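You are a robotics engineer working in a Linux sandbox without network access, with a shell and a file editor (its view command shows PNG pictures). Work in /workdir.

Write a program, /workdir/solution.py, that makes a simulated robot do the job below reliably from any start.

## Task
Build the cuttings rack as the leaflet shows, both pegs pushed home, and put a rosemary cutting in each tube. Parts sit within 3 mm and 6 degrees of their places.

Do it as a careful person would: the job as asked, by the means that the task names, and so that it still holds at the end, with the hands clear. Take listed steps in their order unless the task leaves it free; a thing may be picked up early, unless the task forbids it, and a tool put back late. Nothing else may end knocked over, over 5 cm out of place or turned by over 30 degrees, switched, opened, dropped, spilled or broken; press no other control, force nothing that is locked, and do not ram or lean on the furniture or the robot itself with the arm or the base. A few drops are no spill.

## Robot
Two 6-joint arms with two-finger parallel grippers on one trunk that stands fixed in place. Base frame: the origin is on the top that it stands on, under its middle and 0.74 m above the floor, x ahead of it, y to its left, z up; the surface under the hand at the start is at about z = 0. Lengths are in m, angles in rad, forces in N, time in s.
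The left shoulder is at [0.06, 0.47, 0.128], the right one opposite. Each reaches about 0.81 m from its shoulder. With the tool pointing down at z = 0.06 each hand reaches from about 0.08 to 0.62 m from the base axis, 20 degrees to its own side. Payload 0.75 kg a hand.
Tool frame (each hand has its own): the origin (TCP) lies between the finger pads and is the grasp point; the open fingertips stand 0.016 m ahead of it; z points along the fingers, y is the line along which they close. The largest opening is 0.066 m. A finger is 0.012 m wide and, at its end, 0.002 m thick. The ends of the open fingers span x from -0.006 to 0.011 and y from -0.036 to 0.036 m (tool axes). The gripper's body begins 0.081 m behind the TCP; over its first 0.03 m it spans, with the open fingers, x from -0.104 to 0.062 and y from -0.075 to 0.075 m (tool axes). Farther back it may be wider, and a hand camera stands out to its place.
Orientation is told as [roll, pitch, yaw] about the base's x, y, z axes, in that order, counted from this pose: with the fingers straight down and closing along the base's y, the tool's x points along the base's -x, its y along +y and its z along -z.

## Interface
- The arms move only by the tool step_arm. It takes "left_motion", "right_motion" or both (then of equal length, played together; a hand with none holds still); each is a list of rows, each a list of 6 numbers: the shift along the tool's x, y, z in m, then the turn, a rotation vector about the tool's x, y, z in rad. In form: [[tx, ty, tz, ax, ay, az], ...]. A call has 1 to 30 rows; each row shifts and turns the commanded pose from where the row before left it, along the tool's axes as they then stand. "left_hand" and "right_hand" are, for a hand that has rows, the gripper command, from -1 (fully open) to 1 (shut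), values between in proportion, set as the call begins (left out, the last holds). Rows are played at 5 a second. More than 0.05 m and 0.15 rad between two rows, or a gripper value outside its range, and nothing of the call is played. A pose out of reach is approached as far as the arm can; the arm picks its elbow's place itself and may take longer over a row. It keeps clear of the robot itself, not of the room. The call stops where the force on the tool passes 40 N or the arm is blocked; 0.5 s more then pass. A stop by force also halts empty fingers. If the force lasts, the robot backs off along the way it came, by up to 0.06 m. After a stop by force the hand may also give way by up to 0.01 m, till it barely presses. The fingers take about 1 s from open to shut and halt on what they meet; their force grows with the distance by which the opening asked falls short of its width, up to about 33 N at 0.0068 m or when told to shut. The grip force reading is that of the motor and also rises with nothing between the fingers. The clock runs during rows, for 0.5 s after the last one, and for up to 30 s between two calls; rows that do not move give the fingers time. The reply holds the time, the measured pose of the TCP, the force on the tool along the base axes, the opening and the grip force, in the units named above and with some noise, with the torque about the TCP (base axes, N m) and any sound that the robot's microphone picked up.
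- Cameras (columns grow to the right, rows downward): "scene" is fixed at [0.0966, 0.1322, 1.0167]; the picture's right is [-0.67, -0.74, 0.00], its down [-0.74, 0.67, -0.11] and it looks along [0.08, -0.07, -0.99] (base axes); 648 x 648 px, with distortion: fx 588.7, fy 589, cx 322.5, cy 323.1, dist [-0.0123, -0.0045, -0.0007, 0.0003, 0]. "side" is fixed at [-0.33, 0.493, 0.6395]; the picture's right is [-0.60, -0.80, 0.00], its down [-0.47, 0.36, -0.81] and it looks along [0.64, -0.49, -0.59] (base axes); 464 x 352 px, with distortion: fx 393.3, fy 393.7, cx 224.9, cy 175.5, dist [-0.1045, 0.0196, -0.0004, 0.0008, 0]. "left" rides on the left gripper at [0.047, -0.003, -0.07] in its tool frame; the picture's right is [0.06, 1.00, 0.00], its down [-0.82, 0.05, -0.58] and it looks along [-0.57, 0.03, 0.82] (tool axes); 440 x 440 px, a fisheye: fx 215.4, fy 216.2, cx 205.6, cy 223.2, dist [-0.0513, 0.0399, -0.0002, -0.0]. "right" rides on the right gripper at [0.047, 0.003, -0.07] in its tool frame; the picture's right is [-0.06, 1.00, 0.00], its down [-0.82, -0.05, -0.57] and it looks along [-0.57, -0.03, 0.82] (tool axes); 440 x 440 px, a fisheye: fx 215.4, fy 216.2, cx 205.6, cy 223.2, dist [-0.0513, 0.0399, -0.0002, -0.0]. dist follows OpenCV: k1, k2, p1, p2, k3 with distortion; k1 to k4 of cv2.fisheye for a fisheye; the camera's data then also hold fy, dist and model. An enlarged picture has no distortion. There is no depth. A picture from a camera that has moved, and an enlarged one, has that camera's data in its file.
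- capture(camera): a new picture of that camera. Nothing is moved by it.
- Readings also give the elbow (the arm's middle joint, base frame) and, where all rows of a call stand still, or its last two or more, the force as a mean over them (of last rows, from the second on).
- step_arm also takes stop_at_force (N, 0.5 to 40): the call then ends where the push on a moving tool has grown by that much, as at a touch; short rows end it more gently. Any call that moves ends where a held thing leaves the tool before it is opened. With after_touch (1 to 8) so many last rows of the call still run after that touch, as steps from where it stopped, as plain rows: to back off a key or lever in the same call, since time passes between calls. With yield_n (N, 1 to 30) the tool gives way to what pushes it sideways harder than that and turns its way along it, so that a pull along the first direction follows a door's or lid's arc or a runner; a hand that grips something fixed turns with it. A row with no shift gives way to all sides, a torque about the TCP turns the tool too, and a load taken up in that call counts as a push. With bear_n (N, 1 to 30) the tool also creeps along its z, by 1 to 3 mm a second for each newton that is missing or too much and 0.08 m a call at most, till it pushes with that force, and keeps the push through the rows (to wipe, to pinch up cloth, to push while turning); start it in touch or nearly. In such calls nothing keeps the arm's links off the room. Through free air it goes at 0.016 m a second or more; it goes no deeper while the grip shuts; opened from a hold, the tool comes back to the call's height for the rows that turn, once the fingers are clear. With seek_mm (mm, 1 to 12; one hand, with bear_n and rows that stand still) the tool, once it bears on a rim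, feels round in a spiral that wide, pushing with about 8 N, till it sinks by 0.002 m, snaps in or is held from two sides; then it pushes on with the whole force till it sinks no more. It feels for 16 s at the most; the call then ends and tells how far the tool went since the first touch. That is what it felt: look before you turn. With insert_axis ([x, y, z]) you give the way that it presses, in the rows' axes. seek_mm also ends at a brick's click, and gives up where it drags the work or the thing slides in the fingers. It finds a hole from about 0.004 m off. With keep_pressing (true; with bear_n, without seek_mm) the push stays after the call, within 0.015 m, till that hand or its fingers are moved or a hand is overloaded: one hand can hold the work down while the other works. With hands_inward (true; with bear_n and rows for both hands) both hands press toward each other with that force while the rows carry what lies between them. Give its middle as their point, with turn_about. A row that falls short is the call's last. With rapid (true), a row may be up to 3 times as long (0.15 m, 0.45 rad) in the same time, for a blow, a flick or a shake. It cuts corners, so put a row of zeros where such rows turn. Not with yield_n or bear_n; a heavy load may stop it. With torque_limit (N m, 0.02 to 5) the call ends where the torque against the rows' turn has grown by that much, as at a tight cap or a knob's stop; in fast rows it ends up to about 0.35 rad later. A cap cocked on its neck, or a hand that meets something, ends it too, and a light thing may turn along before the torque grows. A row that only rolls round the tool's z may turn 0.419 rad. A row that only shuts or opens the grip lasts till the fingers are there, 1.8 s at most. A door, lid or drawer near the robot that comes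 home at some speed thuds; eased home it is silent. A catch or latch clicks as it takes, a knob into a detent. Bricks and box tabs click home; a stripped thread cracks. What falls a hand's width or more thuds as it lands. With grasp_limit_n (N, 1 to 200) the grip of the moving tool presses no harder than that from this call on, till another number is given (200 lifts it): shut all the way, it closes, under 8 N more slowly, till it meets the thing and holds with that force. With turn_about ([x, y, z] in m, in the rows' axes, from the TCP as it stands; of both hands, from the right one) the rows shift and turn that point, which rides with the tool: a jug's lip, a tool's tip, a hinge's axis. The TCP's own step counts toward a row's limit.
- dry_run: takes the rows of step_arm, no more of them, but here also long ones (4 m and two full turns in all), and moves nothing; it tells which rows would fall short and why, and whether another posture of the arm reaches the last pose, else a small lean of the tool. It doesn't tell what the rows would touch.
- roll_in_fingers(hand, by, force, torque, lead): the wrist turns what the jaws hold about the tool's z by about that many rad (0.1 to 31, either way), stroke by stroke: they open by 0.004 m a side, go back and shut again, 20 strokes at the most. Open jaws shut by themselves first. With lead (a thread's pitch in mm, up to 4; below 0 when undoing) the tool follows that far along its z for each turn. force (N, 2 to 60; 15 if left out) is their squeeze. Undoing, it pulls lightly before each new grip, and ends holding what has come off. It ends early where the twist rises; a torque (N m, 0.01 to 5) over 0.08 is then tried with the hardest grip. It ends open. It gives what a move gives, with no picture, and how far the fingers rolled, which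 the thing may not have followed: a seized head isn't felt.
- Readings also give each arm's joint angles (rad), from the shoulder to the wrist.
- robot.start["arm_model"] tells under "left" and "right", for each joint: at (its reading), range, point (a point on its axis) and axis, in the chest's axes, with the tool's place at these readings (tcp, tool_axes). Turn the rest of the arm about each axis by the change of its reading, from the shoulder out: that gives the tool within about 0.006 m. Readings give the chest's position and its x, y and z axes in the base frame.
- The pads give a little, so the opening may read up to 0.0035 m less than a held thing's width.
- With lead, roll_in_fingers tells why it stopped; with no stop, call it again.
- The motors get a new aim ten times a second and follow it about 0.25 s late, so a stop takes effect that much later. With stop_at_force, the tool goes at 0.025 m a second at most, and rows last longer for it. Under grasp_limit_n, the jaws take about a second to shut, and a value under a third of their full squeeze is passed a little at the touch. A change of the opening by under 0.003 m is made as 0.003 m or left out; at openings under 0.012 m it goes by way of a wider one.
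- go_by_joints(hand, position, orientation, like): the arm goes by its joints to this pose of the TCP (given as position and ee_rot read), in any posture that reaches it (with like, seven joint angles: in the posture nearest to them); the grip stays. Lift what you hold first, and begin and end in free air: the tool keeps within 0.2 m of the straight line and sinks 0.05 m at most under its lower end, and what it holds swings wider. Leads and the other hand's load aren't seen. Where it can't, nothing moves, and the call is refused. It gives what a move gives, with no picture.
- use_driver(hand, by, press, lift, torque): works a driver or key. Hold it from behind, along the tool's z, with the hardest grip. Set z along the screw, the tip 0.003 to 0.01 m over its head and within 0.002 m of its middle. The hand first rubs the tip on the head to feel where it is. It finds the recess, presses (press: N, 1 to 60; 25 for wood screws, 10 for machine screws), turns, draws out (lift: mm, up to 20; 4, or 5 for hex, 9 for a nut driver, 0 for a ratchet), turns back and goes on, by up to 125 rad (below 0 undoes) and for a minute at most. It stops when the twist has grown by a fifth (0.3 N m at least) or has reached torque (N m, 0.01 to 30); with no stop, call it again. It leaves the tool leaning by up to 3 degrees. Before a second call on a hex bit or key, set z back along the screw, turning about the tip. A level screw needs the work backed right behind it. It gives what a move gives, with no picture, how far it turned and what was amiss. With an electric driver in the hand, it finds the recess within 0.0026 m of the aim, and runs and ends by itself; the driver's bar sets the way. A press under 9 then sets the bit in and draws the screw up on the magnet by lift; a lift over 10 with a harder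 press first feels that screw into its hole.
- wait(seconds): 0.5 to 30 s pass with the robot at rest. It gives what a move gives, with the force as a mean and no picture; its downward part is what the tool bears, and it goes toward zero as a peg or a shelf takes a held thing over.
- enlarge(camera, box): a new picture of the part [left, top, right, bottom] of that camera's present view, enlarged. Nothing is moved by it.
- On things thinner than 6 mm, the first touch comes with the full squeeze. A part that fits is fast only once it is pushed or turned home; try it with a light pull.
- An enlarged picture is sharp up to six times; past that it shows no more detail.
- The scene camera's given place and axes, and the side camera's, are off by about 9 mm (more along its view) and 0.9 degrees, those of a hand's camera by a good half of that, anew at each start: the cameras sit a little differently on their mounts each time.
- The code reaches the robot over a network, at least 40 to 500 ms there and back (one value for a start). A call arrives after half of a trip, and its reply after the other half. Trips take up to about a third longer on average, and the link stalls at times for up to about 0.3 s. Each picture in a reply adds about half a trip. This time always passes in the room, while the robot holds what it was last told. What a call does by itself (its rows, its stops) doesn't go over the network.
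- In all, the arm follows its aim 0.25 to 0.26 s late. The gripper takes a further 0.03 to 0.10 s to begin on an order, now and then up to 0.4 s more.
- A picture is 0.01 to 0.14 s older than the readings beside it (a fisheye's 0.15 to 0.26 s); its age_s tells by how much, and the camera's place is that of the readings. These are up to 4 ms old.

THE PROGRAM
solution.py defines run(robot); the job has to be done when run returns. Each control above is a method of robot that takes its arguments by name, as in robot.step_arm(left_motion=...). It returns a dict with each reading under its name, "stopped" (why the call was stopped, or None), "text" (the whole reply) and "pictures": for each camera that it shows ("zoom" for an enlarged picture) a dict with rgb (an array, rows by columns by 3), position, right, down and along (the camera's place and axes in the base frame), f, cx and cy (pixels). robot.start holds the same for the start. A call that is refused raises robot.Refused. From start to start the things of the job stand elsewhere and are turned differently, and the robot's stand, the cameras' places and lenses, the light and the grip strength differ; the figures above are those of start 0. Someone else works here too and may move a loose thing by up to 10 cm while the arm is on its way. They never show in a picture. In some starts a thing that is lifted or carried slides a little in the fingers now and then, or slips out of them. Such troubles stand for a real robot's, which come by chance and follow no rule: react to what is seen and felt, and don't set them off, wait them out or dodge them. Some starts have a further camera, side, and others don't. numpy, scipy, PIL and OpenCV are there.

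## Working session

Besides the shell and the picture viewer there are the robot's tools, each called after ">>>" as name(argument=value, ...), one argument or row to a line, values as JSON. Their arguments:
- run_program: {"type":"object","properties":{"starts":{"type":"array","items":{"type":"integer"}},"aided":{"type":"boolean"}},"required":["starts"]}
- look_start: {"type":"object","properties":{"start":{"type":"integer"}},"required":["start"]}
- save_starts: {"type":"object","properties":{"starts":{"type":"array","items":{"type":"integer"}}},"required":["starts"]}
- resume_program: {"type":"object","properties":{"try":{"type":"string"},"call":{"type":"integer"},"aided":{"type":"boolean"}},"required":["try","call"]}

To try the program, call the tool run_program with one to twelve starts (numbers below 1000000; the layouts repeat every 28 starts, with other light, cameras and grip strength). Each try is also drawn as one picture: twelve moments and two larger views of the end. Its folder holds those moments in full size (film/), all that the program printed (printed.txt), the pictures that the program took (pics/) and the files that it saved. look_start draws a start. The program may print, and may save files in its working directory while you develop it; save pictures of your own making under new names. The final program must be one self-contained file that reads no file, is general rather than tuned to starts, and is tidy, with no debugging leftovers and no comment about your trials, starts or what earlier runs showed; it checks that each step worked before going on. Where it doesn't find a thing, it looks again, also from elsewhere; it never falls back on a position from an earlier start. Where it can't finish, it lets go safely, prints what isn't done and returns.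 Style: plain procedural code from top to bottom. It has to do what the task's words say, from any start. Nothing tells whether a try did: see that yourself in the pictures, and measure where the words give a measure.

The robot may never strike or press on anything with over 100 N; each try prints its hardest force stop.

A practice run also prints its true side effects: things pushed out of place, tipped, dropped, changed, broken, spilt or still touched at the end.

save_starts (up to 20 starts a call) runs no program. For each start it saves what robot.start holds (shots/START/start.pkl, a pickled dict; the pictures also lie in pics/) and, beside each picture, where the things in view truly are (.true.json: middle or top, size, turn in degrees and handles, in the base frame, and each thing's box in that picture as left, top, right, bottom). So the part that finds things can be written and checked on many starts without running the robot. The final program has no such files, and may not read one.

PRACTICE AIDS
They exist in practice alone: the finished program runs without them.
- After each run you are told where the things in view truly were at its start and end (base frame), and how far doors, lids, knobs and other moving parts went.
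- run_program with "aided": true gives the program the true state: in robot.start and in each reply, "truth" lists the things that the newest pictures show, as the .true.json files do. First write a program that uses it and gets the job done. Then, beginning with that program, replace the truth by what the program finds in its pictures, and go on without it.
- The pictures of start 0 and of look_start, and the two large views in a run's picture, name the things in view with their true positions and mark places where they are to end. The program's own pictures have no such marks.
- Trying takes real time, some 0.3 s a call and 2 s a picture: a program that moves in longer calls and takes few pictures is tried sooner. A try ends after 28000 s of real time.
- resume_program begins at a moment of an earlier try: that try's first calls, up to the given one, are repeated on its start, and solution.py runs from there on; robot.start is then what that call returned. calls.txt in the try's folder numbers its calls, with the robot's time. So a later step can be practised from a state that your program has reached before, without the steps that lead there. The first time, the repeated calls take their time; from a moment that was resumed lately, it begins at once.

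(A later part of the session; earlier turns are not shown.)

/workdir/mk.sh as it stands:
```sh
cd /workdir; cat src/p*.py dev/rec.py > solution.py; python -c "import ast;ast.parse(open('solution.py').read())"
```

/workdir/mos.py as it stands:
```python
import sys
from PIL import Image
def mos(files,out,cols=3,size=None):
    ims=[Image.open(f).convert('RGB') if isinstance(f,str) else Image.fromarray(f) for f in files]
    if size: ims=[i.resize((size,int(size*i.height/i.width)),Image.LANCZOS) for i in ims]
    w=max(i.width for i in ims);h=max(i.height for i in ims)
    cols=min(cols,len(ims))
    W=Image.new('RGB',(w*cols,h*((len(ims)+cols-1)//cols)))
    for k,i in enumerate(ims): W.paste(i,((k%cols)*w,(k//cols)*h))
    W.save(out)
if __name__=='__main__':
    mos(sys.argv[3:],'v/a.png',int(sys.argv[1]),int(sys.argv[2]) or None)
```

```bash
cd /workdir; cat src/p9*.py; cat dev/rec.py; cat dev/x7.py; cat lib.py
```

```text
# ---------------------------------------------------------------- measuring from the hand

def held_pose(arm):
    return tool_pose(arm) @ arm.in_tool


def in_hand(job):
    return [(arm.held.shape, held_pose(arm)) for arm in job.arms if arm.held]


def look_down(job, point, distance):
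    """A picture of a point from above, taken by a free hand, from another side each time."""
    found = vantage(job, point, distance)
    if found is None:
        return None
    set_fingers(job, found[0], WIDEST)
    travel(job, *found)
    return hand_picture(job, found[0])


def look_at(job, arm, part, across):
    """Measures a loose part from the hand."""
    spread = doubt(across, 0.001, 0.006 if part.kind == "rail" else 0.025, min(0.15, across / size_of(part.shape)))
    score, T = appraise(job, [hand_picture(job, arm)], part.kind, part.pose, spread, [part])
    DEBUG('look', part.kind, score, (T - part.pose)[:3, 3] * 1000, np.degrees(rotvec(T[:3, :3] @ part.pose[:3, :3].T)))
    if score < 0.8 * ENOUGH[part.kind]:
        part.state = "lost"
        raise Setback(f"the {part.kind} is not where it was")
    moved, part.pose = norm((T - part.pose)[:3, 3]), T
    if moved > 0.01:
        raise Setback(f"the {part.kind} has moved")


def slipped_out(arm):
    return arm.opening < min(arm.hold.width - 0.006, 0.012)


def grip_fit(job, arm, pic, swing, shift, turn):
    """Fits the held part, swung about the pads by an angle. Gives how well it fits, and its pose in the tool."""
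    tool, pad = tool_pose(arm, pic.q), pose(p=arm.hold.pad)
    T = tool @ pad @ pose(ry(swing)) @ inv(pad) @ arm.in_tool
    spread = np.array([shift, 0.0007, shift, 0.015, turn * (0.4 if arm.held.kind == "rail" else 1), 0.015])
    fit = fit_things([pic], [(arm.held.shape, T)], solids(job), spread, tool @ pad)
    return fit.support * min(1, fit.count / 60), inv(tool) @ fit.change @ T


def measure_grip(job, arm, pic, may_have_swung=False):
    """Measures how the held part sits in the fingers. Tells whether the picture shows it."""
    if slipped_out(arm):
        raise Setback(f"the {arm.held.kind} has slipped out of the fingers")
    fits = [(0.0, *grip_fit(job, arm, pic, 0, 0.0015, 0.04)), (0.03, *grip_fit(job, arm, pic, 0, 0.007, 0.2))]
    if may_have_swung and max(fit[1] for fit in fits) < 0.62:
        fits += [(0.13, *grip_fit(job, arm, pic, swing, 0.004, 0.12)) for swing in np.arange(-1.5, 1.6, 0.25)]
    score, in_tool = max(((score - handicap, T) for handicap, score, T in fits), key=lambda fit: fit[0])
    DEBUG('grip', arm.held.kind, [round(float(f[1]), 2) for f in fits], (in_tool @ inv(arm.in_tool) @ pose(p=arm.hold.pad))[:3, 3] * 1000 - arm.hold.pad * 1000, np.degrees(rotvec((in_tool @ inv(arm.in_tool))[:3, :3])))
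    if score > 0.8 * ENOUGH[arm.held.kind]:
        arm.in_tool = in_tool
    return score > 0.8 * ENOUGH[arm.held.kind]


def check_grip(job, arm, pic):
    if not measure_grip(job, arm, pic, True):
        raise Setback(f"the {arm.held.kind} is not in the fingers as it was")


def move_rack(job, T):
    """Notes a new pose of the base, and of the parts that are set in it."""
    job.base.pose = T
    for spot in job.places:
        if spot.part:
            spot.part.pose = T @ spot.pose


def measure_rack(job, pic):
    """Measures where the rack stands now. Tells whether the picture shows it about where it was."""
    move_rack(job, pose(rz(heading(job.base.pose)), job.base.pose[:3, 3] * [1, 1, 0]))
    firm = [job.base] + [spot.part for spot in job.places[:3] if spot.part]
    fit = fit_things([pic], [(part.shape, part.pose) for part in firm], solids(job, firm) + in_hand(job),
                     doubt(0.003, 0.0015, 0.002, 0.02))
    DEBUG('rack', fit.support, fit.count, fit.x * [3, 3, 1.5, 0.11, 0.11, 1.1])
    if fit.support > 0.42:
        move_rack(job, fit.change @ job.base.pose)
    return fit.support > 0.42


def measure_seat(job, pic, spot):
    """How well a picture shows a part in or over its place, and that part's pose counted from the place."""
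    goal, fits = job.base.pose @ spot.pose, []
    for height in {"tube": (0, 0.007, 0.014, 0.088), "rail": (0, 0.008, 0.017, 0.035)}.get(spot.kind, (0, 0.006, 0.012)):
        spread = doubt(0.002, 0.002, 0.015, 0.015)
        score, T = appraise(job, [pic], spot.kind, goal @ pose(p=UP * height), spread, [spot.part])
        fits.append((score - 0.04 * (height > 0), inv(goal) @ T))
    DEBUG('seat', spot.kind, [round(float(f[0]), 2) for f in fits], max(fits, key=lambda fit: fit[0])[1], np.degrees(rotvec(max(fits, key=lambda fit: fit[0])[1][:3, :3])))
    return max(fits, key=lambda fit: fit[0])


def check_seats(job, spots, pic=None):
    """Checks that parts sit in their places, but for those that later parts hold. One that shows wrong from several
    sides, and right from none, is given up."""
    doubtful = [(spot, []) for k, spot in enumerate(job.places) if spot.part and any(spot is other for other in spots)
                and not any(later.part and joined(spot, later) for later in job.places[k + 1:])]
    for _ in range(5 + len(doubtful) // 2):
        spot, misses = min(doubtful, key=lambda case: len(case[1]), default=(None, None))
        if spot is None or len(misses) >= 3:
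            break
        pic = pic or look_down(job, middle_of(spot.part.shape, spot.part.pose), 0.22)
        for spot, misses in doubtful if pic and measure_rack(job, pic) else ():
            score, off = measure_seat(job, pic, spot)
            if (score > 0.8 * ENOUGH[spot.kind] and norm(off[:2, 3]) < 0.003 and angle(off[:3, 2], UP) < 0.09
                    and abs(off[2, 3]) < (0.015 if spot.kind == "peg" else 0.0025)):
                doubtful = [case for case in doubtful if case[0] is not spot]
            elif len(visible_edges(pic, pic.camera, spot.part.shape, spot.part.pose, solids(job, [spot.part]))[0]) > 50:
                misses.append((score, off))
        pic = None
    wrong = [(spot, *max(misses, key=lambda miss: miss[0])) for spot, misses in doubtful if len(misses) >= 2]
    for spot, score, off in wrong:
        spot.part.state = "loose" if score > ENOUGH[spot.kind] else "lost"
        spot.part.pose, spot.part = job.base.pose @ spot.pose @ off, None
    if wrong:
        raise Setback(f"a {wrong[0][0].kind} does not sit in its place")
    if any(not misses for _, misses in doubtful):
        raise Setback("the rack is not to be seen where it was")


# ---------------------------------------------------------------- handling

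SQUEEZE = {"upright": 30, "rail": 30, "peg": 30, "tube": 14, "cutting": 10}
TIPS = {"upright": [(0, 0, 0)], "rail": [(x * MM, 0, 0) for x in SLOTS], "peg": [(0, 0, -0.052)], "tube": [(0, 0, 0)],
        "cutting": [(0, 0, -0.01)]}
# The way in, in mm above the seat. Each run of stages begins over an edge on which the part may catch.
RUNS = {"upright": [(19, 13, 9, 3)], "rail": [(40, 34, 30), (30, 24, 20), (20, 13), (13, 7, 3)],
        "peg": [(47, 42, 37, 33), (33, 29, 25, 20), (20, 15, 10, 6, 3)],
        "tube": [(95, 89, 85), (85, 74, 55, 35, 25, 19), (19, 13, 8, 3)], "cutting": [(13, 7, 3)]}


def pick_up(job, choice):
    """Looks at the chosen part from near by, grips it, lifts it and checks that it came along."""
    arm, hold, part = choice.arm, choice.hold, choice.pick.parts[0]
    part.pose = choice.pick.pose
    job.tried.append((middle_of(part.shape, part.pose), arm.name, hold))
    set_fingers(job, arm, WIDEST)
    travel(job, arm, joints_for(arm, backed(part.pose @ inv(hold.in_tool), LOOK_BACK)))
    look_at(job, arm, part, 0.004)
    set_fingers(job, arm, choice.pick.opening)
    slide(job, arm, backed(part.pose @ inv(hold.in_tool), 0.03))
    look_at(job, arm, part, 0.0015)
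    for back in (0.018, 0.008, 0.0):
        slide(job, arm, backed(part.pose @ inv(hold.in_tool), back))
    miss = apply(inv(tool_pose(arm)) @ part.pose @ inv(hold.in_tool), hold.pad) - hold.pad
    DEBUG('arrive', miss * 1000)
    if norm(miss) > 0.005:
        raise Setback(f"the fingers did not get round the {part.kind}")
    set_fingers(job, arm, 0.0, grasp_limit_n=SQUEEZE[part.kind])
    DEBUG('closed', arm.opening * 1000)
    if not hold.width - 0.006 < arm.opening < hold.width + 0.004:
        set_fingers(job, arm, choice.pick.opening)
        raise Setback(f"the fingers did not close on the {part.kind}")
    arm.held, arm.hold, arm.in_tool, arm.goes, part.state = part, hold, shifted(hold.in_tool, miss * [1, 0, 1]), 0, "held"
    slide(job, arm, shifted(tool_pose(arm), way_out(job, part.kind, part.pose)))
    check_grip(job, arm, hand_picture(job, arm))


def let_go(job, arm, opening):
    """Opens the fingers without a jerk and draws the hand back."""
    arm.held.pose = held_pose(arm)
    drive(job, arm, [arm.q])
    set_fingers(job, arm, opening)
    arm.held.state, arm.held = "loose", None
    slide(job, arm, backed(tool_pose(arm), LOOK_BACK))
    set_fingers(job, arm, WIDEST)


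def lay_down(job, arm, goals):
    """Puts the held part down at the best of the goals and looks where it has come to rest."""
    part, put = arm.held, cheapest(job, arm, puts(goals, TURNS[arm.held.kind], arm.in_tool), arm.hold, 60.0)
    if put.pose is None:
        raise Setback(f"the {part.kind} cannot be put down from this grip")
    travel(job, arm, joints_for(arm, shifted(put.pose, way_out(job, part.kind, put.pose)) @ inv(arm.in_tool)))
    measure_grip(job, arm, hand_picture(job, arm))
    for height in (0.015, 0.006, 0.0):
        slide(job, arm, shifted(put.pose, height * UP) @ inv(arm.in_tool))
    let_go(job, arm, put.opening)
    part.pose = put.pose
    look_at(job, arm, part, 0.004)


def put_aside(job, arm):
    """Frees a hand: its part goes on the table, lying or standing, or else back to where it was taken from."""
    part = arm.held
    rests = [RESTS[part.kind], np.eye(4)] if part.kind in ("upright", "tube") else [RESTS[part.kind]]
    lay_down(job, arm, resting_goals(job, part.kind, rests) + [(part.pose, way_out(job, part.kind, part.pose), 10.0)])


def take_aim(job, arm, spot, local):
    """Measures the held part, the rack and the parts that are to take it. Gives the pose where it is to end."""
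    pic = hand_picture(job, arm)
    check_grip(job, arm, pic)
    if not measure_rack(job, pic):
        raise Setback("the rack is not where it was")
    goal = job.base.pose @ local
    takers = [other.part for other in job.places if other.kind == spot.into and joined(spot, other)]
    if not takers:
        return goal
    fit = fit_things([pic], [(part.shape, part.pose) for part in takers], solids(job, takers) + in_hand(job),
                     doubt(0.001, 0.0005, 0.003, 0.004), pose(p=apply(goal, TIPS[spot.kind]).mean(0)))
    DEBUG('taker', fit.support, fit.count, fit.x * [1, 1, 0.5, 0.17, 0.17, 0.23])
    return fit.change @ goal if fit.support > 0.8 * ENOUGH[spot.into] else goal


def given_way(job, kind, goal, height):
    """Where a place is while its part goes in: the uprights lean away from a peg, as far as their play lets them."""
    pivot, lean = job.base.pose @ pose(p=(0, 0.023, 0.024)), 0.06 * np.clip((0.038 - height) / 0.011, 0, 1)
    return pivot @ pose(rx(-lean)) @ inv(pivot) @ goal if kind == "peg" else goal


def progress(job, arm, goal, height):
    """How far the held part lags behind a height over its place, and by how much its tips miss sideways."""
    tips = np.array(TIPS[arm.held.kind])
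    off = apply(inv(given_way(job, arm.held.kind, goal, height)) @ held_pose(arm), tips) - tips
    return off[:, 2].max() - height, norm(off[:, :2]).max()


def bring(job, arm, goal, height, touching=False):
    """Takes the held part to a height over its place. Gives its progress."""
    target = given_way(job, arm.held.kind, goal, height) @ pose(p=UP * height)
    slide(job, arm, target @ inv(arm.in_tool), 0.3 if touching else 0.4, touching)
    DEBUG('bring', height * 1000, 'T' if touching else 'F', (inv(target) @ held_pose(arm))[:3, 3] * 1000, np.array(progress(job, arm, goal, height)) * 1000, job.robot.last[arm.name + '_force'] @ goal[:3, :3])
    return progress(job, arm, goal, height)


def line_up(job, arm, goal, height):
    """Comes to a height over the place from a little higher, anew until the held part is well in line."""
    for again in range(4):
        for above in (0.009, 0.004, 0.0)[not again:]:
            lag, miss = bring(job, arm, goal, height + above)
            if lag > 0.006:
                arm.bias = np.zeros(6)
                raise Setback(f"the {arm.held.kind} has met something short of its place")
        if miss < 0.001 + 0.0002 * again:
            return


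def feed(job, arm, spot, local):
    """Feeds the held part in by short stages, which bounds the push. Where it catches, it is tried a little aside."""
    goal = take_aim(job, arm, spot, local)
    for run_of_stages in RUNS[spot.kind]:
        top, *stages = np.array(run_of_stages) * MM
        for attempt in range(10):
            aside = pose(p=0.00045 * np.sqrt(attempt) * rz(2.4 * attempt)[:, 0])
            if top > spot.mouth or attempt:
                bring(job, arm, goal @ aside, top + 0.009, attempt > 0)
                goal = take_aim(job, arm, spot, local) if top > spot.mouth else goal
                line_up(job, arm, goal @ aside, top)
            for stage in stages:
                if bring(job, arm, goal @ aside, stage, True)[0] > 0.0035:
                    break
            measure_grip(job, arm, hand_picture(job, arm))
            if progress(job, arm, goal, stages[-1])[0] < 0.0028:
                break
            DEBUG('caught', spot.kind, progress(job, arm, goal, 0)[0] * 1000)
        else:
            bring(job, arm, goal, top + 0.009, True)
            raise Setback(f"the {spot.kind} does not go in")
    return goal


def set_in(job, arm, spot):
    """Takes the held part to its place, feeds it in, presses it home, lets it go and checks its seat."""
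    part, put = arm.held, cheapest(job, arm, puts([goal_of(job, spot)], TURNS[spot.kind], arm.in_tool), arm.hold, 60.0)
    arm.goes += 1
    if put.pose is None:
        raise Setback(f"the {spot.kind} cannot be set in from this grip")
    local = inv(job.base.pose) @ put.pose
    travel(job, arm, joints_for(arm, put.pose @ pose(p=UP * (spot.depth + HOVER)) @ inv(arm.in_tool)))
    goal = feed(job, arm, spot, local)
    for depth in (0.002, 0.005):
        bring(job, arm, goal, -depth, True)
        measure_grip(job, arm, hand_picture(job, arm))
        if progress(job, arm, goal, 0.0)[0] < 0.0007:
            break
    if spot.kind == "peg":
        slide(job, arm, goal @ inv(arm.in_tool), 0.1, True)
    let_go(job, arm, put.opening)
    part.state, part.pose, spot.part = "set", goal, part
    check_seats(job, [spot], hand_picture(job, arm))


def press_home(job, spot):
    """Looks how far a peg stands out, and pushes it home with the shut fingers. Tells whether that was needed."""
    near = goal_of(job, spot)[0] @ pose(p=0.008 * UP)
    options = [(cheapest(job, arm, puts([(near, near[:3, 2] * 0.012, hold.cost)], 16, hold.in_tool), hold, 40.0), arm, hold)
               for hold in PRESSES for arm in job.arms]
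    put, arm, hold = min(options, key=lambda option: option[0].cost)
    DEBUG('press', arm.name, put.cost, [k for k, h in enumerate(PRESSES) if h is hold])
    if put.pose is None:
        raise Setback("no hand gets at a peg's head")
    local = inv(job.base.pose) @ put.pose @ pose(p=-0.008 * UP)

    def tool_at(height):
        return job.base.pose @ local @ pose(p=UP * height) @ inv(hold.in_tool)

    set_fingers(job, arm, WIDEST)
    travel(job, arm, joints_for(arm, backed(tool_at(0.008), LOOK_BACK)))
    for pushes in range(5):
        pic = hand_picture(job, arm)
        score, off = measure_seat(job, pic, spot) if measure_rack(job, pic) else (0.0, None)
        if score < 0.8 * ENOUGH["peg"]:
            raise Setback("a peg is not to be seen in its place")
        if off[2, 3] < 0.001 + 0.00025 * pushes:
            return pushes > 0
        set_fingers(job, arm, 0.0, grasp_limit_n=10)
        for height in (0.012, 0.006, 0.003):
            slide(job, arm, tool_at(off[2, 3] + height))
        for height in (off[2, 3] / 2, -0.0015 * (pushes + 1), 0.004):
            slide(job, arm, tool_at(height), 0.1, True)
            DEBUG('push', height * 1000, (inv(tool_at(0) @ hold.in_tool) @ tool_pose(arm) @ hold.in_tool)[:3, 3] * 1000)
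        slide(job, arm, backed(tool_at(0.008), LOOK_BACK))
        set_fingers(job, arm, WIDEST)
    raise Setback("a peg does not go home")


def secure_pegs(job):
    """Pushes both pegs home, and looks again, as a push on one may shake the other."""
    for _ in range(3):
        if not any([press_home(job, spot) for spot in job.places if spot.kind == "peg"]):
            return




# ---- development recorder (not part of the final program)
import pickle, time, traceback, copy
np.set_printoptions(precision=2, suppress=True, linewidth=200)
class Recorder:
    def __init__(s, robot): s.r=robot; s.start=robot.start; s.Refused=robot.Refused; s.log=[]; s.time=0; s.job=None; s.n=0; s.last=robot.start
    def __getattr__(s, name):
        def call(**kw):
            r=getattr(s.r,name)(**kw); d=dict(r); d['pictures']={k:{a:b for a,b in v.items() if a!='rgb'} for k,v in (r.get('pictures') or {}).items()}; s.log.append((name,kw,d)); s.n+=1
            if 'left_position' in r: s.time=r['time']; s.last=r
            return r
        return call
    def dump(s): pickle.dump((dict(s.start),s.log),open('log.pkl','wb'))
REC=[]; LINES=[]
def fmt(v):
    if isinstance(v,(float,np.floating)): return '%.2f'%v
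    if isinstance(v,np.ndarray) and v.shape==(4,4): return str(v[:3,3]*1000)
    return str(v)
def DEBUG(*a):
    a=tuple(str(x) if isinstance(x,Exception) else x for x in a)
    r=REC[0]; LINES.append('%d t%.0f '%(r.n,r.time)+' '.join(map(fmt,a)))
    if a[0] in('look','grip','rack','seat','plan','setback','findrack','press'):
        j=r.job; r.log.append(('mark',a,copy.deepcopy(dict(parts=[(p.kind,p.state,p.pose) for p in j.parts],arms=[{k:(v.kind if k=='held' and v else v) for k,v in vars(m).items()} for m in j.arms]))))
def run(robot):
    robot=Recorder(robot); REC.append(robot); t0=time.time()
    try: build(robot)
    except Exception: LINES.append(traceback.format_exc()); print(traceback.format_exc()[-300:])
    try: robot.capture(camera='scene')
    except Exception: pass
    open('debug.txt','w').write('\n'.join(LINES)+'\n'); robot.dump(); print('t',robot.time,round(time.time()-t0))
    j=robot.job; j.robot=None; pickle.dump(j,open('job.pkl','wb'))
_travel=travel; DROP={}
def travel(job,arm,q):
    if not DROP:
        rng=np.random.default_rng(int(abs(job.robot.start['left_position'][1])*1e4)); DROP.update({k:[int(rng.integers(n)),rng.uniform(0.15,0.6)] for k,n in (('upright',2),('peg',2),('tube',4))})
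    if arm.held and arm.held.kind in DROP:
        d=DROP[arm.held.kind]; d[0]-=1
        if d[0]==-1:
            for other in job.arms:
                if other is not arm: park(job,other)
            w=[arm.q]+route(job,arm,q); path=timed(arm,w,1.0); drive(job,arm,list(path[1:max(2,int(d[1]*len(path)))]))
            DEBUG('DROP',arm.held.kind,held_pose(arm)); set_fingers(job,arm,arm.opening+0.012); set_fingers(job,arm,0.0)
            raise Setback('test drop')
    _travel(job,arm,q)
import sys,glob,pickle,time; sys.path.insert(0,'/workdir')
for f in sorted(glob.glob('/workdir/src/p*.py')): exec(compile(open(f).read(),f,'exec'))
from mos import mos
np.set_printoptions(precision=3,suppress=True,linewidth=200)
class Lazy(dict):
    def __missing__(s,k):
        if k=='rgb': return cv2.imread(s['file'])[...,::-1].copy()
        raise KeyError(k)
def load(d):
    S,L=pickle.load(open(f'/workdir/runs/{d}/log.pkl','rb'))
    P=[(r['pictures'],k) for n,_,r in L if n!='mark' for k in r.get('pictures',{})]
    if P and 'rgb' not in P[0][0][P[0][1]]:
        F=sorted(glob.glob(f'/workdir/runs/{d}/pics/*.png'),key=lambda f:int(f.split('/')[-1].split('_')[0]))[-len(P):]
        for (p,k),f in zip(P,F):
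            assert f.endswith(k+'.png'),(f,k); p[k]=Lazy(p[k],file=f)
    return S,L
class Replay:
    def __init__(s,L): s.it=iter([e for e in L if e[0] in('enlarge','capture')])
    def enlarge(s,**k): return next(s.it)[2]
    capture=enlarge
def job_for(S,L):
    job=Record(robot=Replay(L),slack=0.0,tried=[],mast=np.eye(4),places=rack_places(),arms=[make_arm(S,'left',-1),make_arm(S,'right',1)],parts=[],height_doubt=0.01,rng=np.random.default_rng(0),last_seen=np.array([0.3,0,0]),clutter=np.ones(GRID_SIZE),lenses={k:make_picture(v) for k,v in S['pictures'].items()})
    for a in job.arms: a.parked=True
    return job
def draw(pic,things,others=(),scale=1,im=None):
    if im is None: im=cv2.resize(np.ascontiguousarray(pic.rgb),None,fx=scale,fy=scale,interpolation=cv2.INTER_CUBIC)
    for shape,T in things:
        P,U,N=visible_edges(pic,pic.camera,shape,T,[*others,*[t for t in things if t[1] is not T]])
        if not len(P): continue
        off,st=edge_offsets(Record(pic=pic,pixels=U,normals=N),1.0)
        for u,o,s in zip(U,off,st):
            cv2.circle(im,tuple(int(round(((c+0.5)*scale-0.5)*16)) for c in u),10,(0,255,0) if abs(o)<1 and s>0.12 else (255,0,255),-1,cv2.LINE_AA,4)
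    return im
def yaw(T): return np.degrees(np.arctan2(T[1,0],T[0,0]))

NAMES={'base':'slate base','rail':'oak rail','upright':'oak upright','peg':'walnut peg','tube':'clear tube','cutting':'corked cutting'}
def miss(truth,kind,T):
    c=[np.array(t['centre']) for t in truth if t['name']==NAMES.get(kind)]
    if not c: return np.zeros(3)
    d=middle_of(SHAPES[kind],T)-np.array(c); return d[norm(d).argmin()]*1000
def DEBUG(*a): pass
def hand_pics(job,L,zoom=False):
    out={'left':[],'right':[]}
    for n,k,r in L:
        if r and 'left_position' in r: note(job,r)
        elif r and k.get('camera') in out and (n=='capture' or zoom):
            arm=job.arms[k['camera']=='right']; pic=make_picture(list(r['pictures'].values())[0]); pic.q,pic.opening=arm.q,arm.opening
            out[arm.name].append(seat(arm,pic))
    return out
def first_survey(job,pic):
    for kind in ("leaflet", *PLATES): find(job, pic, kind)
    job.parts = [part for part in job.parts if part.kind in PLATES]
    level_scene_camera(job, pic); job.base = loose(job, "base")[0]; job.base.state = "set"
    for kind in WANTED: find(job, pic, kind)
def states(d,only=None):
    """(call number, tag, state, last hand picture) for each mark"""
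    S,L=load(d); n=0; last=None; out=[]; truth=None
    for name,k,r in L:
        if name=='mark':
            pic=None
            if last and (only is None or n in only):
                a=Record(**r['arms'][last[0]=='right']); pic=make_picture(last[1]); pic.q,pic.opening=last[2] if last[2] is not None else a.q,a.opening; seat(a,pic)
            out.append(Record(n=n,tag=k,state=r,pic=pic,arm=pic and a,truth=truth))
        else:
            n+=1
            if r.get('truth'): truth=r['truth']
            if k.get('camera') in('left','right'): last=(k['camera'],list(r['pictures'].values())[0],None)
    return out
def things_of(m):
    T=[(SHAPES[k],P) for k,s,P in m.state['parts'] if s in('loose','set')]
    if m.arm.held: T.append((SHAPES[m.arm.held],tool_pose(m.arm)@m.arm.in_tool))
    return T
def job_at(d,n):
    m=[m for m in states(d,[n]) if m.n==n][-1]; J=pickle.load(open(f'/workdir/runs/{d}/job.pkl','rb'))
    job=Record(robot=None,slack=0.0,tried=[],mast=np.eye(4),arms=[Record(**{'stops':[],**a}) for a in m.state['arms']],places=rack_places(),height_doubt=0.001,lenses=J.lenses,clutter=J.clutter,rng=np.random.default_rng(0),last_seen=np.array([0.3,0,0]),
        parts=[Record(kind=k,shape=SHAPES[k],state=s,pose=T,tried=[]) for k,s,T in m.state['parts']])
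    job.base=[p for p in job.parts if p.kind=='base'][0]
    for a in job.arms:
        if a.held: a.held=[p for p in job.parts if p.state=='held' and p.kind==a.held][0]
    for s in job.places:
        for p in job.parts:
            if p.state=='set' and p.kind==s.kind and norm((job.base.pose@s.pose-p.pose)[:3,3])<0.02: s.part=p
    return job,m
```

```bash
cd /workdir; for s in 38 45 47 50; do echo == $s; awk '/DROP/{f=1} f' runs/024_start$s/debug.txt | cut -c1-170 | head -60; done
```

```text
== 38
56 t172 DROP upright [ 377.77 -189.57  106.49]
58 t174 setback test drop
64 t182 findrack [0.85, 0.81, 0.81, 0.5, 0.5, 0.52, 0.52] [-0.03  0.01  0.04]
64 t182 survey cutting holder 0.84 [-0.   -0.   -0.01]
64 t182 survey tube holder 0.85 [-0.01 -0.03  0.03]
64 t182 survey rail 0.87 [ 0.01  0.   -0.04]
64 t182 survey leaflet 0.85 [-0.12 -0.03  0.44]
64 t182 survey tank 0.76 [-0.03 -0.04 -0.09]
64 t182 survey upright 0.74 [-0.06 -0.03  0.02]
64 t182 survey peg 0.84 [ 0.04 -0.02 -0.08]
64 t182 survey peg 0.81 [ 0.03 -0.   -0.01]
64 t182 survey tube 0.74 [-0.08  0.04  0.11]
64 t182 survey tube 0.61 [-0.11  0.11  0.03]
64 t182 survey tube 0.65 [ 0.03 -0.    0.01]
64 t182 survey tube 0.61 [-0.08  0.05  0.  ]
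64 t182 survey cutting 0.76 [-0.03  0.01 -0.01]
64 t182 survey cutting 0.66 [ 0.03 -0.02 -0.03]
64 t182 survey cutting 0.65 [ 0.03 -0.05 -0.04]
64 t182 survey cutting 0.69 [ 0.03 -0.09 -0.03]
64 t182 upright 0.28 [ 380.78 -196.34   34.29]
64 t182 upright 0.28 [ 382.98 -195.63   33.87]
64 t182 upright 0.56 [ 367.84 -143.74    7.83]
64 t182 plan upright 0.00 left 1.65 45.00 None
68 t203 look upright 0.75 [-0.19 -1.12  0.33] [-0.27  0.1  -0.4 ]
71 t207 look upright 0.80 [-0.12 -0.12  0.08] [-0.08 -0.11  0.17]
74 t213 arrive [-0.14 -0.57  0.09]
75 t215 closed 15.30
77 t218 grip upright [0.72, 0.72] [-0.75  0.04 -0.56] [0.1  0.01 0.59]
79 t222 grip upright [0.66, 0.67] [-0.72  0.14  0.67] [ 0.07 -0.22 -0.09]
79 t222 rack 0.82 158 [-0.32 -0.63 -0.01 -0.01  0.    0.01]
80 t225 bring 28.00 F [ 0.77  0.67 -4.18] [-4.18  1.02] [-2.64 -0.77  1.  ]
81 t225 grip upright [0.69, 0.69] [-0.21  0.07  0.37] [ 0.03 -0.03 -0.2 ]
81 t225 rack 0.83 136 [-0.13  0.17  0.08 -0.01  0.   -0.05]
82 t228 bring 23.00 F [ 0.69 -0.16  0.03] [0.03 0.7 ] [-8.35 -1.87 -1.4 ]
83 t229 bring 19.00 F [ 0.08 -0.1   1.61] [1.61 0.13] [-12.87  -2.93   0.8 ]
84 t231 bring 13.00 T [-0.75 -0.23  3.09] [3.09 0.79] [-6.68 -1.49  1.9 ]
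85 t233 bring 9.00 T [-1.04 -0.18  3.65] [3.65 1.05] [-3.66 -0.58  0.4 ]
86 t233 grip upright [0.65, 0.65] [-0.11 -0.01  0.15] [ 0.07 -0.06  0.03]
86 t233 caught upright 12.47
87 t236 bring 28.00 T [-0.56 -0.57 -0.38] [-0.38  0.8 ] [ 1.69  0.17 -2.9 ]
88 t236 grip upright [0.71, 0.7] [-0.03  0.01  0.05] [ 0.03  0.08 -0.08]
88 t236 rack 0.80 139 [ 0.11 -0.1  -0.14 -0.01 -0.   -0.01]
89 t238 bring 23.00 F [-0.58  1.62 -0.71] [-0.71  1.72] [ 5.38  0.46 -0.5 ]
90 t240 bring 19.00 F [ 0.   -0.26  1.4 ] [1.4  0.26] [1.15 0.52 0.9 ]
91 t242 bring 13.00 T [-0.07 -0.1  -2.19] [-2.19  0.12] [-8.08 -1.54  0.6 ]
92 t244 bring 9.00 T [-0.18 -0.11  0.4 ] [0.4  0.21] [-7.28 -1.56  0.5 ]
93 t246 bring 3.00 T [-0.11 -0.72 -0.06] [-0.06  0.73] [-0.35 -0.54  1.9 ]
94 t246 grip upright [0.65, 0.65] [ 0.18 -0.07 -0.11] [ 0.01 -0.03  0.1 ]
95 t248 bring -2.00 T [-0.45 -0.41  2.12] [2.12 0.61] [-5.39 -1.36  0.5 ]
96 t248 grip upright [0.67, 0.65] [ 0.17  0.   -0.19] [ 0.03 -0.03  0.03]
101 t257 rack 0.85 481 [ 0.31  0.12 -0.31 -0.01 -0.    0.04]
101 t257 seat upright [0.88, 0.76, 0.49] [-0.08  0.25 -0.66] [-0.    0.07 -0.11]
101 t257 plan upright 0.00 None 30.00 None None
101 t257 plan upright 2.00 None 30.00 None None
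101 t257 plan upright 4.00 None 30.00 None None
101 t257 setback no upright can be gripped where it is
108 t271 findrack [0.83, 0.78, 0.78, 0.38, 0.38, 0.43, 0.43] [0.04 0.4  0.36]
108 t271 survey cutting holder 0.85 [ 0.   -0.01 -0.03]
108 t271 survey tube holder 0.86 [-0.01 -0.01  0.03]
108 t271 survey rail 0.87 [-0.   -0.01 -0.01]
== 45
55 t156 DROP upright [ 362.03 -105.71  104.46]
57 t158 setback test drop
63 t166 findrack [0.88, 0.54, 0.54, 0.57, 0.53, 0.53, 0.57] [ 0.01  0.02 -0.04]
63 t166 survey cutting holder 0.87 [-0.01  0.01  0.1 ]
63 t166 survey tube holder 0.90 [-0.   -0.01  0.03]
63 t166 survey rail 0.86 [-0.    0.01 -0.03]
63 t166 survey leaflet 0.89 [-0.3  -0.02  0.55]
63 t166 survey tank 0.66 [-0.01 -0.03 -0.2 ]
63 t166 survey upright 0.74 [ 0.   -0.02 -0.02]
63 t166 survey peg 0.83 [-0.01  0.01 -0.01]
63 t166 survey peg 0.74 [0.   0.03 0.03]
63 t166 survey tube 0.54 [ 0.12 -0.04 -0.  ]
63 t166 survey tube 0.49 [ 0.1   0.03 -0.01]
63 t166 survey tube 0.45 [-0.07  0.05  0.  ]
63 t166 survey tube 0.48 [ 0.53 -0.18  0.  ]
63 t166 survey cutting 0.76 [-0.04 -0.05  0.03]
63 t166 survey cutting 0.72 [-0.02 -0.03  0.01]
63 t166 survey cutting 0.69 [-0.01 -0.03  0.05]
63 t166 survey cutting 0.70 [-0.01  0.    0.04]
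63 t166 upright 0.33 [ 362.95 -115.81   34.27]
63 t166 upright 0.37 [ 362.93 -115.58   33.92]
63 t166 upright 0.35 [ 22.72 -16.56   8.14]
63 t166 upright 0.34 [ -7.49 -34.1    8.04]
63 t166 upright 0.34 [-79.95 -10.28   8.16]
63 t166 upright 0.34 [-7.61 41.98  8.05]
63 t166 upright 0.34 [32.74 -9.21  7.97]
63 t166 upright 0.34 [34.74  2.85  8.01]
63 t166 upright 0.33 [19.32 17.12  8.  ]
63 t166 upright 0.30 [ 217.36 -192.35    7.99]
63 t166 upright 0.51 [ 511.88 -437.74    7.95]
63 t166 plan upright 0.00 left 0.41 15.00 None
66 t188 look upright 0.75 [-0.07 -0.29  0.11] [-0.19  0.2  -0.16]
69 t191 look upright 0.73 [0.44 0.08 0.19] [-0.04 -0.15  0.1 ]
72 t197 arrive [-0.56  0.43 -0.22]
73 t198 closed 15.30
75 t201 grip upright [0.66, 0.67] [-0.71 -0.02 -0.56] [-0.42 -0.37 -0.  ]
77 t208 grip upright [0.68, 0.7] [ 0.28 -0.03 -0.96] [-0.3   0.04 -0.  ]
77 t208 rack 0.81 299 [-0.42  0.26 -0.01 -0.02 -0.   -0.02]
78 t210 bring 28.00 F [ 0.11  0.75 -1.75] [-1.75  0.76] [ 1.53 -0.02 -0.1 ]
79 t210 grip upright [0.66, 0.66] [ 0.16 -0.03 -0.37] [ 0.   -0.06 -0.05]
79 t210 rack 0.81 282 [-0.19 -0.46  0.12 -0.02 -0.    0.02]
80 t212 bring 23.00 F [-1.06 -0.37  3.12] [3.12 1.13] [-12.46  -2.73   0.7 ]
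81 t214 bring 19.00 F [ 0.83 -0.31  1.21] [1.21 0.89] [ 2.33  0.83 -1.  ]
82 t216 bring 13.00 T [-2.15 -0.97  4.93] [4.93 2.36] [-5.27 -0.7   1.  ]
83 t216 grip upright [0.67, 0.66] [ 0.01  0.03 -0.05] [ 0.09 -0.1   0.09]
83 t216 caught upright 17.98
84 t218 bring 28.00 T [-0.15  0.15  5.47] [5.47 0.21] [ 7.32  1.18 -3.2 ]
85 t218 grip upright [0.68, 0.66] [ 0.05 -0.06 -0.04] [-0.09  0.06  0.06]
85 t218 rack 0.82 290 [ 0.19 -0.04  0.07 -0.01 -0.   -0.08]
86 t220 bring 23.00 F [-0.73 -0.14  0.78] [0.78 0.74] [-4.07  0.57  2.9 ]
87 t222 bring 19.00 F [-1.15 -0.18  1.08] [1.08 1.16] [-2.36 -0.52  1.7 ]
88 t224 bring 28.00 F [ 0.68 -0.64  0.28] [0.28 0.93] [10.81  1.77 -3.4 ]
89 t226 bring 23.00 F [-0.81 -0.37  1.79] [1.79 0.89] [-11.83  -1.76   1.5 ]
90 t227 bring 19.00 F [-1.14 -0.38  0.79] [0.79 1.2 ] [-9.53 -2.46  1.3 ]
91 t229 bring 28.00 F [ 1.54 -0.11 -2.82] [-2.82  1.54] [ 9.3   1.38 -2.  ]
92 t231 bring 23.00 F [ 0.14 -0.12  0.68] [0.68 0.18] [-3.05 -0.37  1.  ]
93 t232 bring 19.00 F [-0.08 -0.47 -1.92] [-1.92  0.48] [-0.4  -0.43  0.9 ]
94 t234 bring 13.00 T [-0.13 -0.8   0.08] [0.08 0.81] [-7.77 -1.4   1.6 ]
95 t236 bring 9.00 T [-0.1  -0.62  1.78] [1.78 0.62] [-6.82 -2.22  2.1 ]
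96 t237 bring 3.00 T [ 0.19 -0.81  0.58] [0.58 0.83] [2.37 0.1  1.1 ]
== 47
57 t159 DROP upright [ 309.49 -185.42  218.86]
59 t162 setback test drop
65 t168 findrack [0.94, 0.46, 0.46, 0.56, 0.64, 0.56, 0.64] [ 0.05  0.04 -0.21]
65 t168 survey cutting holder 0.86 [ 0.03  0.   -0.08]
65 t168 survey tube holder 0.85 [-0.05 -0.1   0.25]
65 t168 survey rail 0.85 [ 0.01  0.   -0.02]
65 t168 survey leaflet 0.85 [-0.44  0.2   0.93]
65 t168 survey tank 0.64 [ 0.   -0.05 -0.13]
65 t168 survey upright 0.82 [ 0.03  0.   -0.02]
65 t168 survey peg 0.82 [ 0.02 -0.02 -0.05]
65 t168 survey peg 0.81 [ 0.05  0.04 -0.09]
65 t168 survey tube 0.67 [-0.05  0.01  0.05]
65 t168 survey tube 0.53 [-0.02 -0.02  0.03]
65 t168 survey tube 0.55 [-0.04  0.01  0.03]
65 t168 survey tube 0.52 [-0.01  0.09  0.06]
65 t168 survey cutting 0.78 [ 0.08 -0.1   0.04]
65 t168 survey cutting 0.75 [0.01 0.01 0.1 ]
65 t168 survey cutting 0.74 [ 0.04 -0.01  0.  ]
65 t168 survey cutting 0.70 [-0.01  0.02 -0.05]
65 t168 upright 0.25 [ 386.3  -113.28   34.73]
65 t168 upright 0.24 [ 386.48 -106.87   34.25]
65 t168 upright 0.44 [-40.38  -7.47   8.03]
65 t168 plan upright 0.00 left 0.67 30.00 None
68 t181 look upright 0.82 [-0.46 -0.23  0.26] [-0.09 -0.03 -0.19]
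71 t184 look upright 0.75 [0.18 0.8  0.07] [-0.01  0.02 -0.15]
74 t189 arrive [-1.21  0.63  0.19]
75 t190 closed 15.00
77 t193 grip upright [0.77, 0.78] [-0.13  0.07 -0.37] [ 0.28 -0.39 -0.45]
79 t198 grip upright [0.55, 0.75] [ 3.22 -0.03  4.72] [-0.31 -2.8   0.22]
79 t198 rack 0.90 301 [-0.21  0.44  0.53  0.01 -0.    0.13]
80 t200 bring 28.00 F [-0.2   0.47  0.5 ] [0.5  0.51] [-9.52 -1.12 -2.5 ]
81 t200 grip upright [0.75, 0.76] [-0.03 -0.06  0.03] [-0.16 -0.03  0.  ]
81 t200 rack 0.91 324 [ 0.06 -0.14  0.22  0.   -0.01 -0.1 ]
82 t202 bring 23.00 F [ 0.45  0.17 -2.41] [-2.41  0.48] [11.54  2.58  1.1 ]
83 t204 bring 19.00 F [ 0.23 -1.54  2.1 ] [2.1  1.56] [-7.67 -1.79 -2.  ]
84 t206 bring 28.00 F [-0.03 -0.12 -0.22] [-0.22  0.12] [-8.76 -1.6  -1.5 ]
85 t207 bring 23.00 F [-0.26  1.57  0.3 ] [0.3  1.59] [1.36 0.69 1.7 ]
86 t209 bring 19.00 F [-0.09  0.29 -2.1 ] [-2.1   0.31] [11.11  2.22  2.  ]
87 t210 bring 13.00 T [ 1.16 -0.27  3.09] [3.09 1.19] [5.69 0.85 1.1 ]
88 t212 bring 9.00 T [0.34 0.18 3.  ] [3.   0.39] [4.14 0.37 2.3 ]
89 t213 bring 3.00 T [ 0.12 -0.01  1.5 ] [1.5  0.12] [1.61 0.07 2.1 ]
90 t213 grip upright [0.73, 0.73] [-0.03  0.    0.08] [-0.1   0.01 -0.06]
91 t215 bring -2.00 T [0.63 0.45 2.66] [2.66 0.77] [ 8.02 -0.04  7.6 ]
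92 t215 grip upright [0.72, 0.72] [-0.06 -0.04 -0.02] [-0.13  0.09  0.07]
97 t222 rack 0.88 602 [-0.17 -0.22  0.35 -0.01  0.03  0.09]
97 t222 seat upright [0.84, 0.77, 0.6] [ 0.06 -0.04  0.05] [ 0.03 -0.03  0.03]
97 t222 plan upright 0.00 None 30.00 None None
97 t222 plan upright 2.00 None 30.00 None None
97 t222 plan upright 4.00 None 30.00 None None
97 t222 setback no upright can be gripped where it is
103 t234 findrack [0.9, 0.33, 0.33, 0.44, 0.49, 0.44, 0.49] [ 0.24 -0.18 -0.17]
103 t234 survey cutting holder 0.88 [ 0.03  0.01 -0.08]
103 t234 survey tube holder 0.85 [-0.04 -0.09  0.24]
103 t234 survey rail 0.85 [ 0.01  0.   -0.02]
103 t234 survey leaflet 0.84 [-0.43  0.19  0.93]
103 t234 survey tank 0.64 [-0.01 -0.02 -0.14]
103 t234 survey peg 0.81 [ 0.01 -0.   -0.03]
103 t234 survey peg 0.80 [ 0.04  0.04 -0.09]
103 t234 survey tube 0.65 [-0.03  0.03  0.05]
103 t234 survey tube 0.53 [-0.08 -0.01  0.03]
== 50
59 t180 DROP upright [348.27 283.15  85.29]
61 t184 setback test drop
67 t190 findrack [0.95, 0.53, 0.49, 0.49, 0.53, 0.47, 0.39] [-0.    0.01 -0.08]
67 t190 survey cutting holder 0.96 [-0.01  0.   -0.  ]
67 t190 survey tube holder 0.84 [-0.   -0.01  0.07]
67 t190 survey rail 0.85 [ 0.96 -0.47  0.06]
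67 t190 survey leaflet 0.83 [-0.37 -0.03  0.57]
67 t190 survey tank 0.70 [ 0.   -0.07 -0.16]
67 t190 survey upright 0.77 [ 0.01 -0.03 -0.  ]
67 t190 survey peg 0.82 [ 0.01  0.02 -0.03]
67 t190 survey peg 0.79 [ 0.01 -0.01  0.  ]
67 t190 survey tube 0.62 [-0.23 -0.    0.02]
67 t190 survey tube 0.66 [0.05 0.26 0.04]
67 t190 survey tube 0.60 [0.09 0.26 0.05]
67 t190 survey tube 0.62 [ 0.03  0.01 -0.01]
67 t190 survey cutting 0.86 [0.03 0.02 0.02]
67 t190 survey cutting 0.78 [-0.07 -0.06  0.03]
67 t190 survey cutting 0.76 [ 0.   -0.03 -0.01]
67 t190 survey cutting 0.70 [0.27 0.1  0.03]
67 t190 upright 0.19 [379.2  415.61  24.82]
67 t190 upright 0.23 [379.26 413.23  24.11]
67 t190 upright 0.50 [ 218.15 -654.27    7.87]
67 t190 plan upright 0.00 right 0.58 30.00 None
70 t205 look upright 0.84 [-0.2   0.13  0.27] [ 0.   -0.07  0.06]
73 t209 look upright 0.80 [ 0.02  0.27 -0.11] [0.11 0.07 0.02]
76 t215 arrive [ 0.49 -0.31 -0.29]
77 t216 closed 15.20
79 t219 grip upright [0.71, 0.71] [-1.27 -0.18 -1.48] [ 0.1   0.09 -0.  ]
82 t229 grip upright [0.77, 0.77] [ 0.12  0.04 -0.19] [-0.01 -0.05  0.01]
82 t229 rack 0.87 273 [-0.02 -0.09  0.46  0.01 -0.01  0.01]
83 t231 bring 28.00 F [-1.15  0.03 -1.45] [-1.45  1.15] [ 6.92 -0.28  0.5 ]
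84 t231 grip upright [0.77, 0.76] [-0.06  0.02  0.08] [-0.   -0.02 -0.05]
84 t231 rack 0.86 267 [-0.42 -0.39  0.07 -0.   -0.01  0.04]
85 t234 bring 23.00 F [-0.58 -0.24  0.68] [0.68 0.63] [ 6.24 -1.2   0.9 ]
86 t235 bring 19.00 F [-0.12 -0.08 -1.02] [-1.02  0.14] [5.89 0.06 1.2 ]
87 t237 bring 13.00 T [ 0.21 -0.26  0.28] [0.28 0.33] [ 0.11 -0.39  0.9 ]
88 t239 bring 9.00 T [ 0.07 -0.23 -0.51] [-0.51  0.25] [2.25 0.1  2.3 ]
89 t241 bring 3.00 T [0.51 0.17 0.99] [0.99 0.53] [ 1.18 -0.51  2.2 ]
90 t241 grip upright [0.77, 0.77] [0.01 0.01 0.03] [-0.08 -0.09  0.01]
91 t243 bring -2.00 T [0.39 0.28 2.06] [2.06 0.48] [ 1.72 -2.12  7.1 ]
92 t243 grip upright [0.74, 0.73] [-0.    0.01  0.03] [-0.1  -0.1  -0.02]
97 t251 rack 0.89 582 [ 0.02  0.1   0.06 -0.01 -0.02  0.03]
97 t251 seat upright [0.86, 0.79, 0.69] [-0.03 -0.12  0.15] [ 0.    0.04 -0.16]
97 t251 plan upright 0.00 None 30.00 None None
97 t251 plan upright 2.00 None 30.00 None None
97 t251 plan upright 4.00 None 30.00 None None
97 t251 setback no upright can be gripped where it is
104 t267 findrack [0.9, 0.4, 0.41, 0.42, 0.42, 0.27, 0.29] [ 0.42  0.45 -0.22]
104 t267 survey cutting holder 0.96 [-0.01  0.    0.01]
104 t267 survey tube holder 0.84 [ 0.   -0.03  0.08]
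104 t267 survey rail 0.84 [ 0.96 -0.47  0.07]
104 t267 survey leaflet 0.83 [-0.37 -0.02  0.57]
104 t267 survey tank 0.70 [-0.   -0.08 -0.18]
104 t267 survey peg 0.82 [ 0.02  0.01 -0.03]
104 t267 survey peg 0.79 [ 0.01 -0.01  0.  ]
104 t267 survey tube 0.57 [-0.28  0.02  0.01]
104 t267 survey tube 0.64 [-0.05 -0.05 -0.02]
104 t267 survey tube 0.63 [-0.01  0.06  0.02]
104 t267 survey tube 0.63 [0.03 0.1  0.01]
104 t267 survey cutting 0.85 [0.03 0.02 0.02]
```

```bash
cd /workdir; for s in 38 45 47 50; do ls runs/024_start$s; ls runs/024_start$s/pics | tail -3; done; cat show.py; cat mos.py; cat ed.py; cat mkres.py; cat dev/x6.py
```

```text
calls.txt
debug.txt
film
film.png
job.pkl
log.pkl
pics
printed.txt
solution.py
306_right.png
308_scene.json
308_scene.png
calls.txt
debug.txt
film
film.png
job.pkl
log.pkl
pics
printed.txt
solution.py
314_right.png
316_scene.json
316_scene.png
calls.txt
debug.txt
film
film.png
job.pkl
log.pkl
pics
printed.txt
solution.py
303_right.png
306_scene.json
306_scene.png
calls.txt
debug.txt
film
film.png
job.pkl
log.pkl
pics
printed.txt
solution.py
305_right.png
307_scene.json
307_scene.png
from lib import *
# show.py run cols size overlay n1 n2 ...
d=sys.argv[1]; cols,size,ov=map(int,sys.argv[2:5]); M=states(d,list(map(int,sys.argv[5:]))); S,L=load(d); calls=[e for e in L if e[0]!='mark']; ims=[]
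for n in map(int,sys.argv[5:]):
    ms=[m for m in M if m.n==n]
    if ms and ov: im=draw(ms[-1].pic,things_of(ms[-1]),scale=size/440)
    else: im=cv2.resize(list(calls[n-1][2]['pictures'].values())[0]['rgb'],(size,size),interpolation=cv2.INTER_CUBIC)
    cv2.putText(im,str(n),(5,25),0,0.8,(255,255,0),2); ims.append(im)
mos(ims,'v/a.png',cols)
import sys
from PIL import Image
def mos(files,out,cols=3,size=None):
    ims=[Image.open(f).convert('RGB') if isinstance(f,str) else Image.fromarray(f) for f in files]
    if size: ims=[i.resize((size,int(size*i.height/i.width)),Image.LANCZOS) for i in ims]
    w=max(i.width for i in ims);h=max(i.height for i in ims)
    cols=min(cols,len(ims))
    W=Image.new('RGB',(w*cols,h*((len(ims)+cols-1)//cols)))
    for k,i in enumerate(ims): W.paste(i,((k%cols)*w,(k//cols)*h))
    W.save(out)
if __name__=='__main__':
    mos(sys.argv[3:],'v/a.png',int(sys.argv[1]),int(sys.argv[2]) or None)
def sub(f,a,b,n=1):
    f='/workdir/src/'+[g for g in __import__('os').listdir('/workdir/src') if g.startswith(f)][0]
    s=open(f).read(); assert s.count(a)>=1,(f,a); open(f,'w').write(s.replace(a,b) if n==0 else s.replace(a,b,n))
def block(f,a,b,new):
    """replace from the start of text a up to the start of text b (or the end)"""
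    f='/workdir/src/'+[g for g in __import__('os').listdir('/workdir/src') if g.startswith(f)][0]
    s=open(f).read(); i=s.index(a); j=s.index(b,i+1) if b else len(s); open(f,'w').write(s[:i]+new+s[j:])
# mkres.py run n experiment.py : solution.py that restores the job as it was at mark n and runs experiment(job)
from lib import *
import base64,zlib
d,n,f=sys.argv[1],int(sys.argv[2]),sys.argv[3]
m=[m for m in states(d,[n]) if m.n==n][-1]; import os
J=pickle.load(open(f'runs/{d}/job.pkl','rb')) if os.path.exists(f'runs/{d}/job.pkl') else Record(lenses={k:make_picture(v) for k,v in load(d)[0]['pictures'].items()},clutter=np.zeros(GRID_SIZE) + GRID_LOW[2] + GRID_STEP * np.arange(GRID_SIZE[2]) - 0.03)
for l in J.lenses.values(): l.rgb=np.zeros_like(l.rgb); l.cache={}
blob=base64.b64encode(zlib.compress(pickle.dumps((m.state,J.clutter.astype(np.float16),J.lenses)))).decode()
src=''.join(open(p).read() for p in sorted(glob.glob('src/p*.py')))+open('dev/rec.py').read()
src+=f'''
import base64,zlib
def build(robot):
    state,clutter,lenses=pickle.loads(zlib.decompress(base64.b64decode("{blob}")))
    job=Record(robot=robot,slack=0.0,tried=[],mast=np.array({getattr(J,'mast',np.eye(4)).tolist()}),arms=[Record(**{{'stops':[],**a}}) for a in state['arms']],places=rack_places(),height_doubt=0.001,ready=True,rng=np.random.default_rng(0),last_seen=np.array([0.3,0,0]),lenses=lenses,clutter=clutter.astype(float),
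        parts=[Record(kind=k,shape=SHAPES[k],state=s,pose=T,tried=[]) for k,s,T in state['parts']])
    job.base=[p for p in job.parts if p.kind=='base'][0]; robot.job=job; robot.n={n}
    for a in job.arms:
        if hasattr(a,'hold') and not hasattr(a.hold,'widest'): a.hold.widest=0.066
        if a.held: a.held=[p for p in job.parts if p.state=='held' and p.kind==a.held][0]
    for s in job.places:
        for p in job.parts:
            if p.state=='set' and p.kind==s.kind and norm((job.base.pose@s.pose-p.pose)[:3,3])<0.02: s.part=p
    experiment(job)
'''+open(f).read()
open('solution.py','w').write(src); compile(src,'s','exec')
def experiment(job):
    finish(job)
```

```bash
cd /workdir; sh mk.sh; cp -r src src_bak5; wc solution.py; df -h /workdir | tail -1; du -sh runs
```

```text
 1830 12153 91785 solution.py
/dev/vda        252G  4.3G   77G   6% /
2.1G	runs
```

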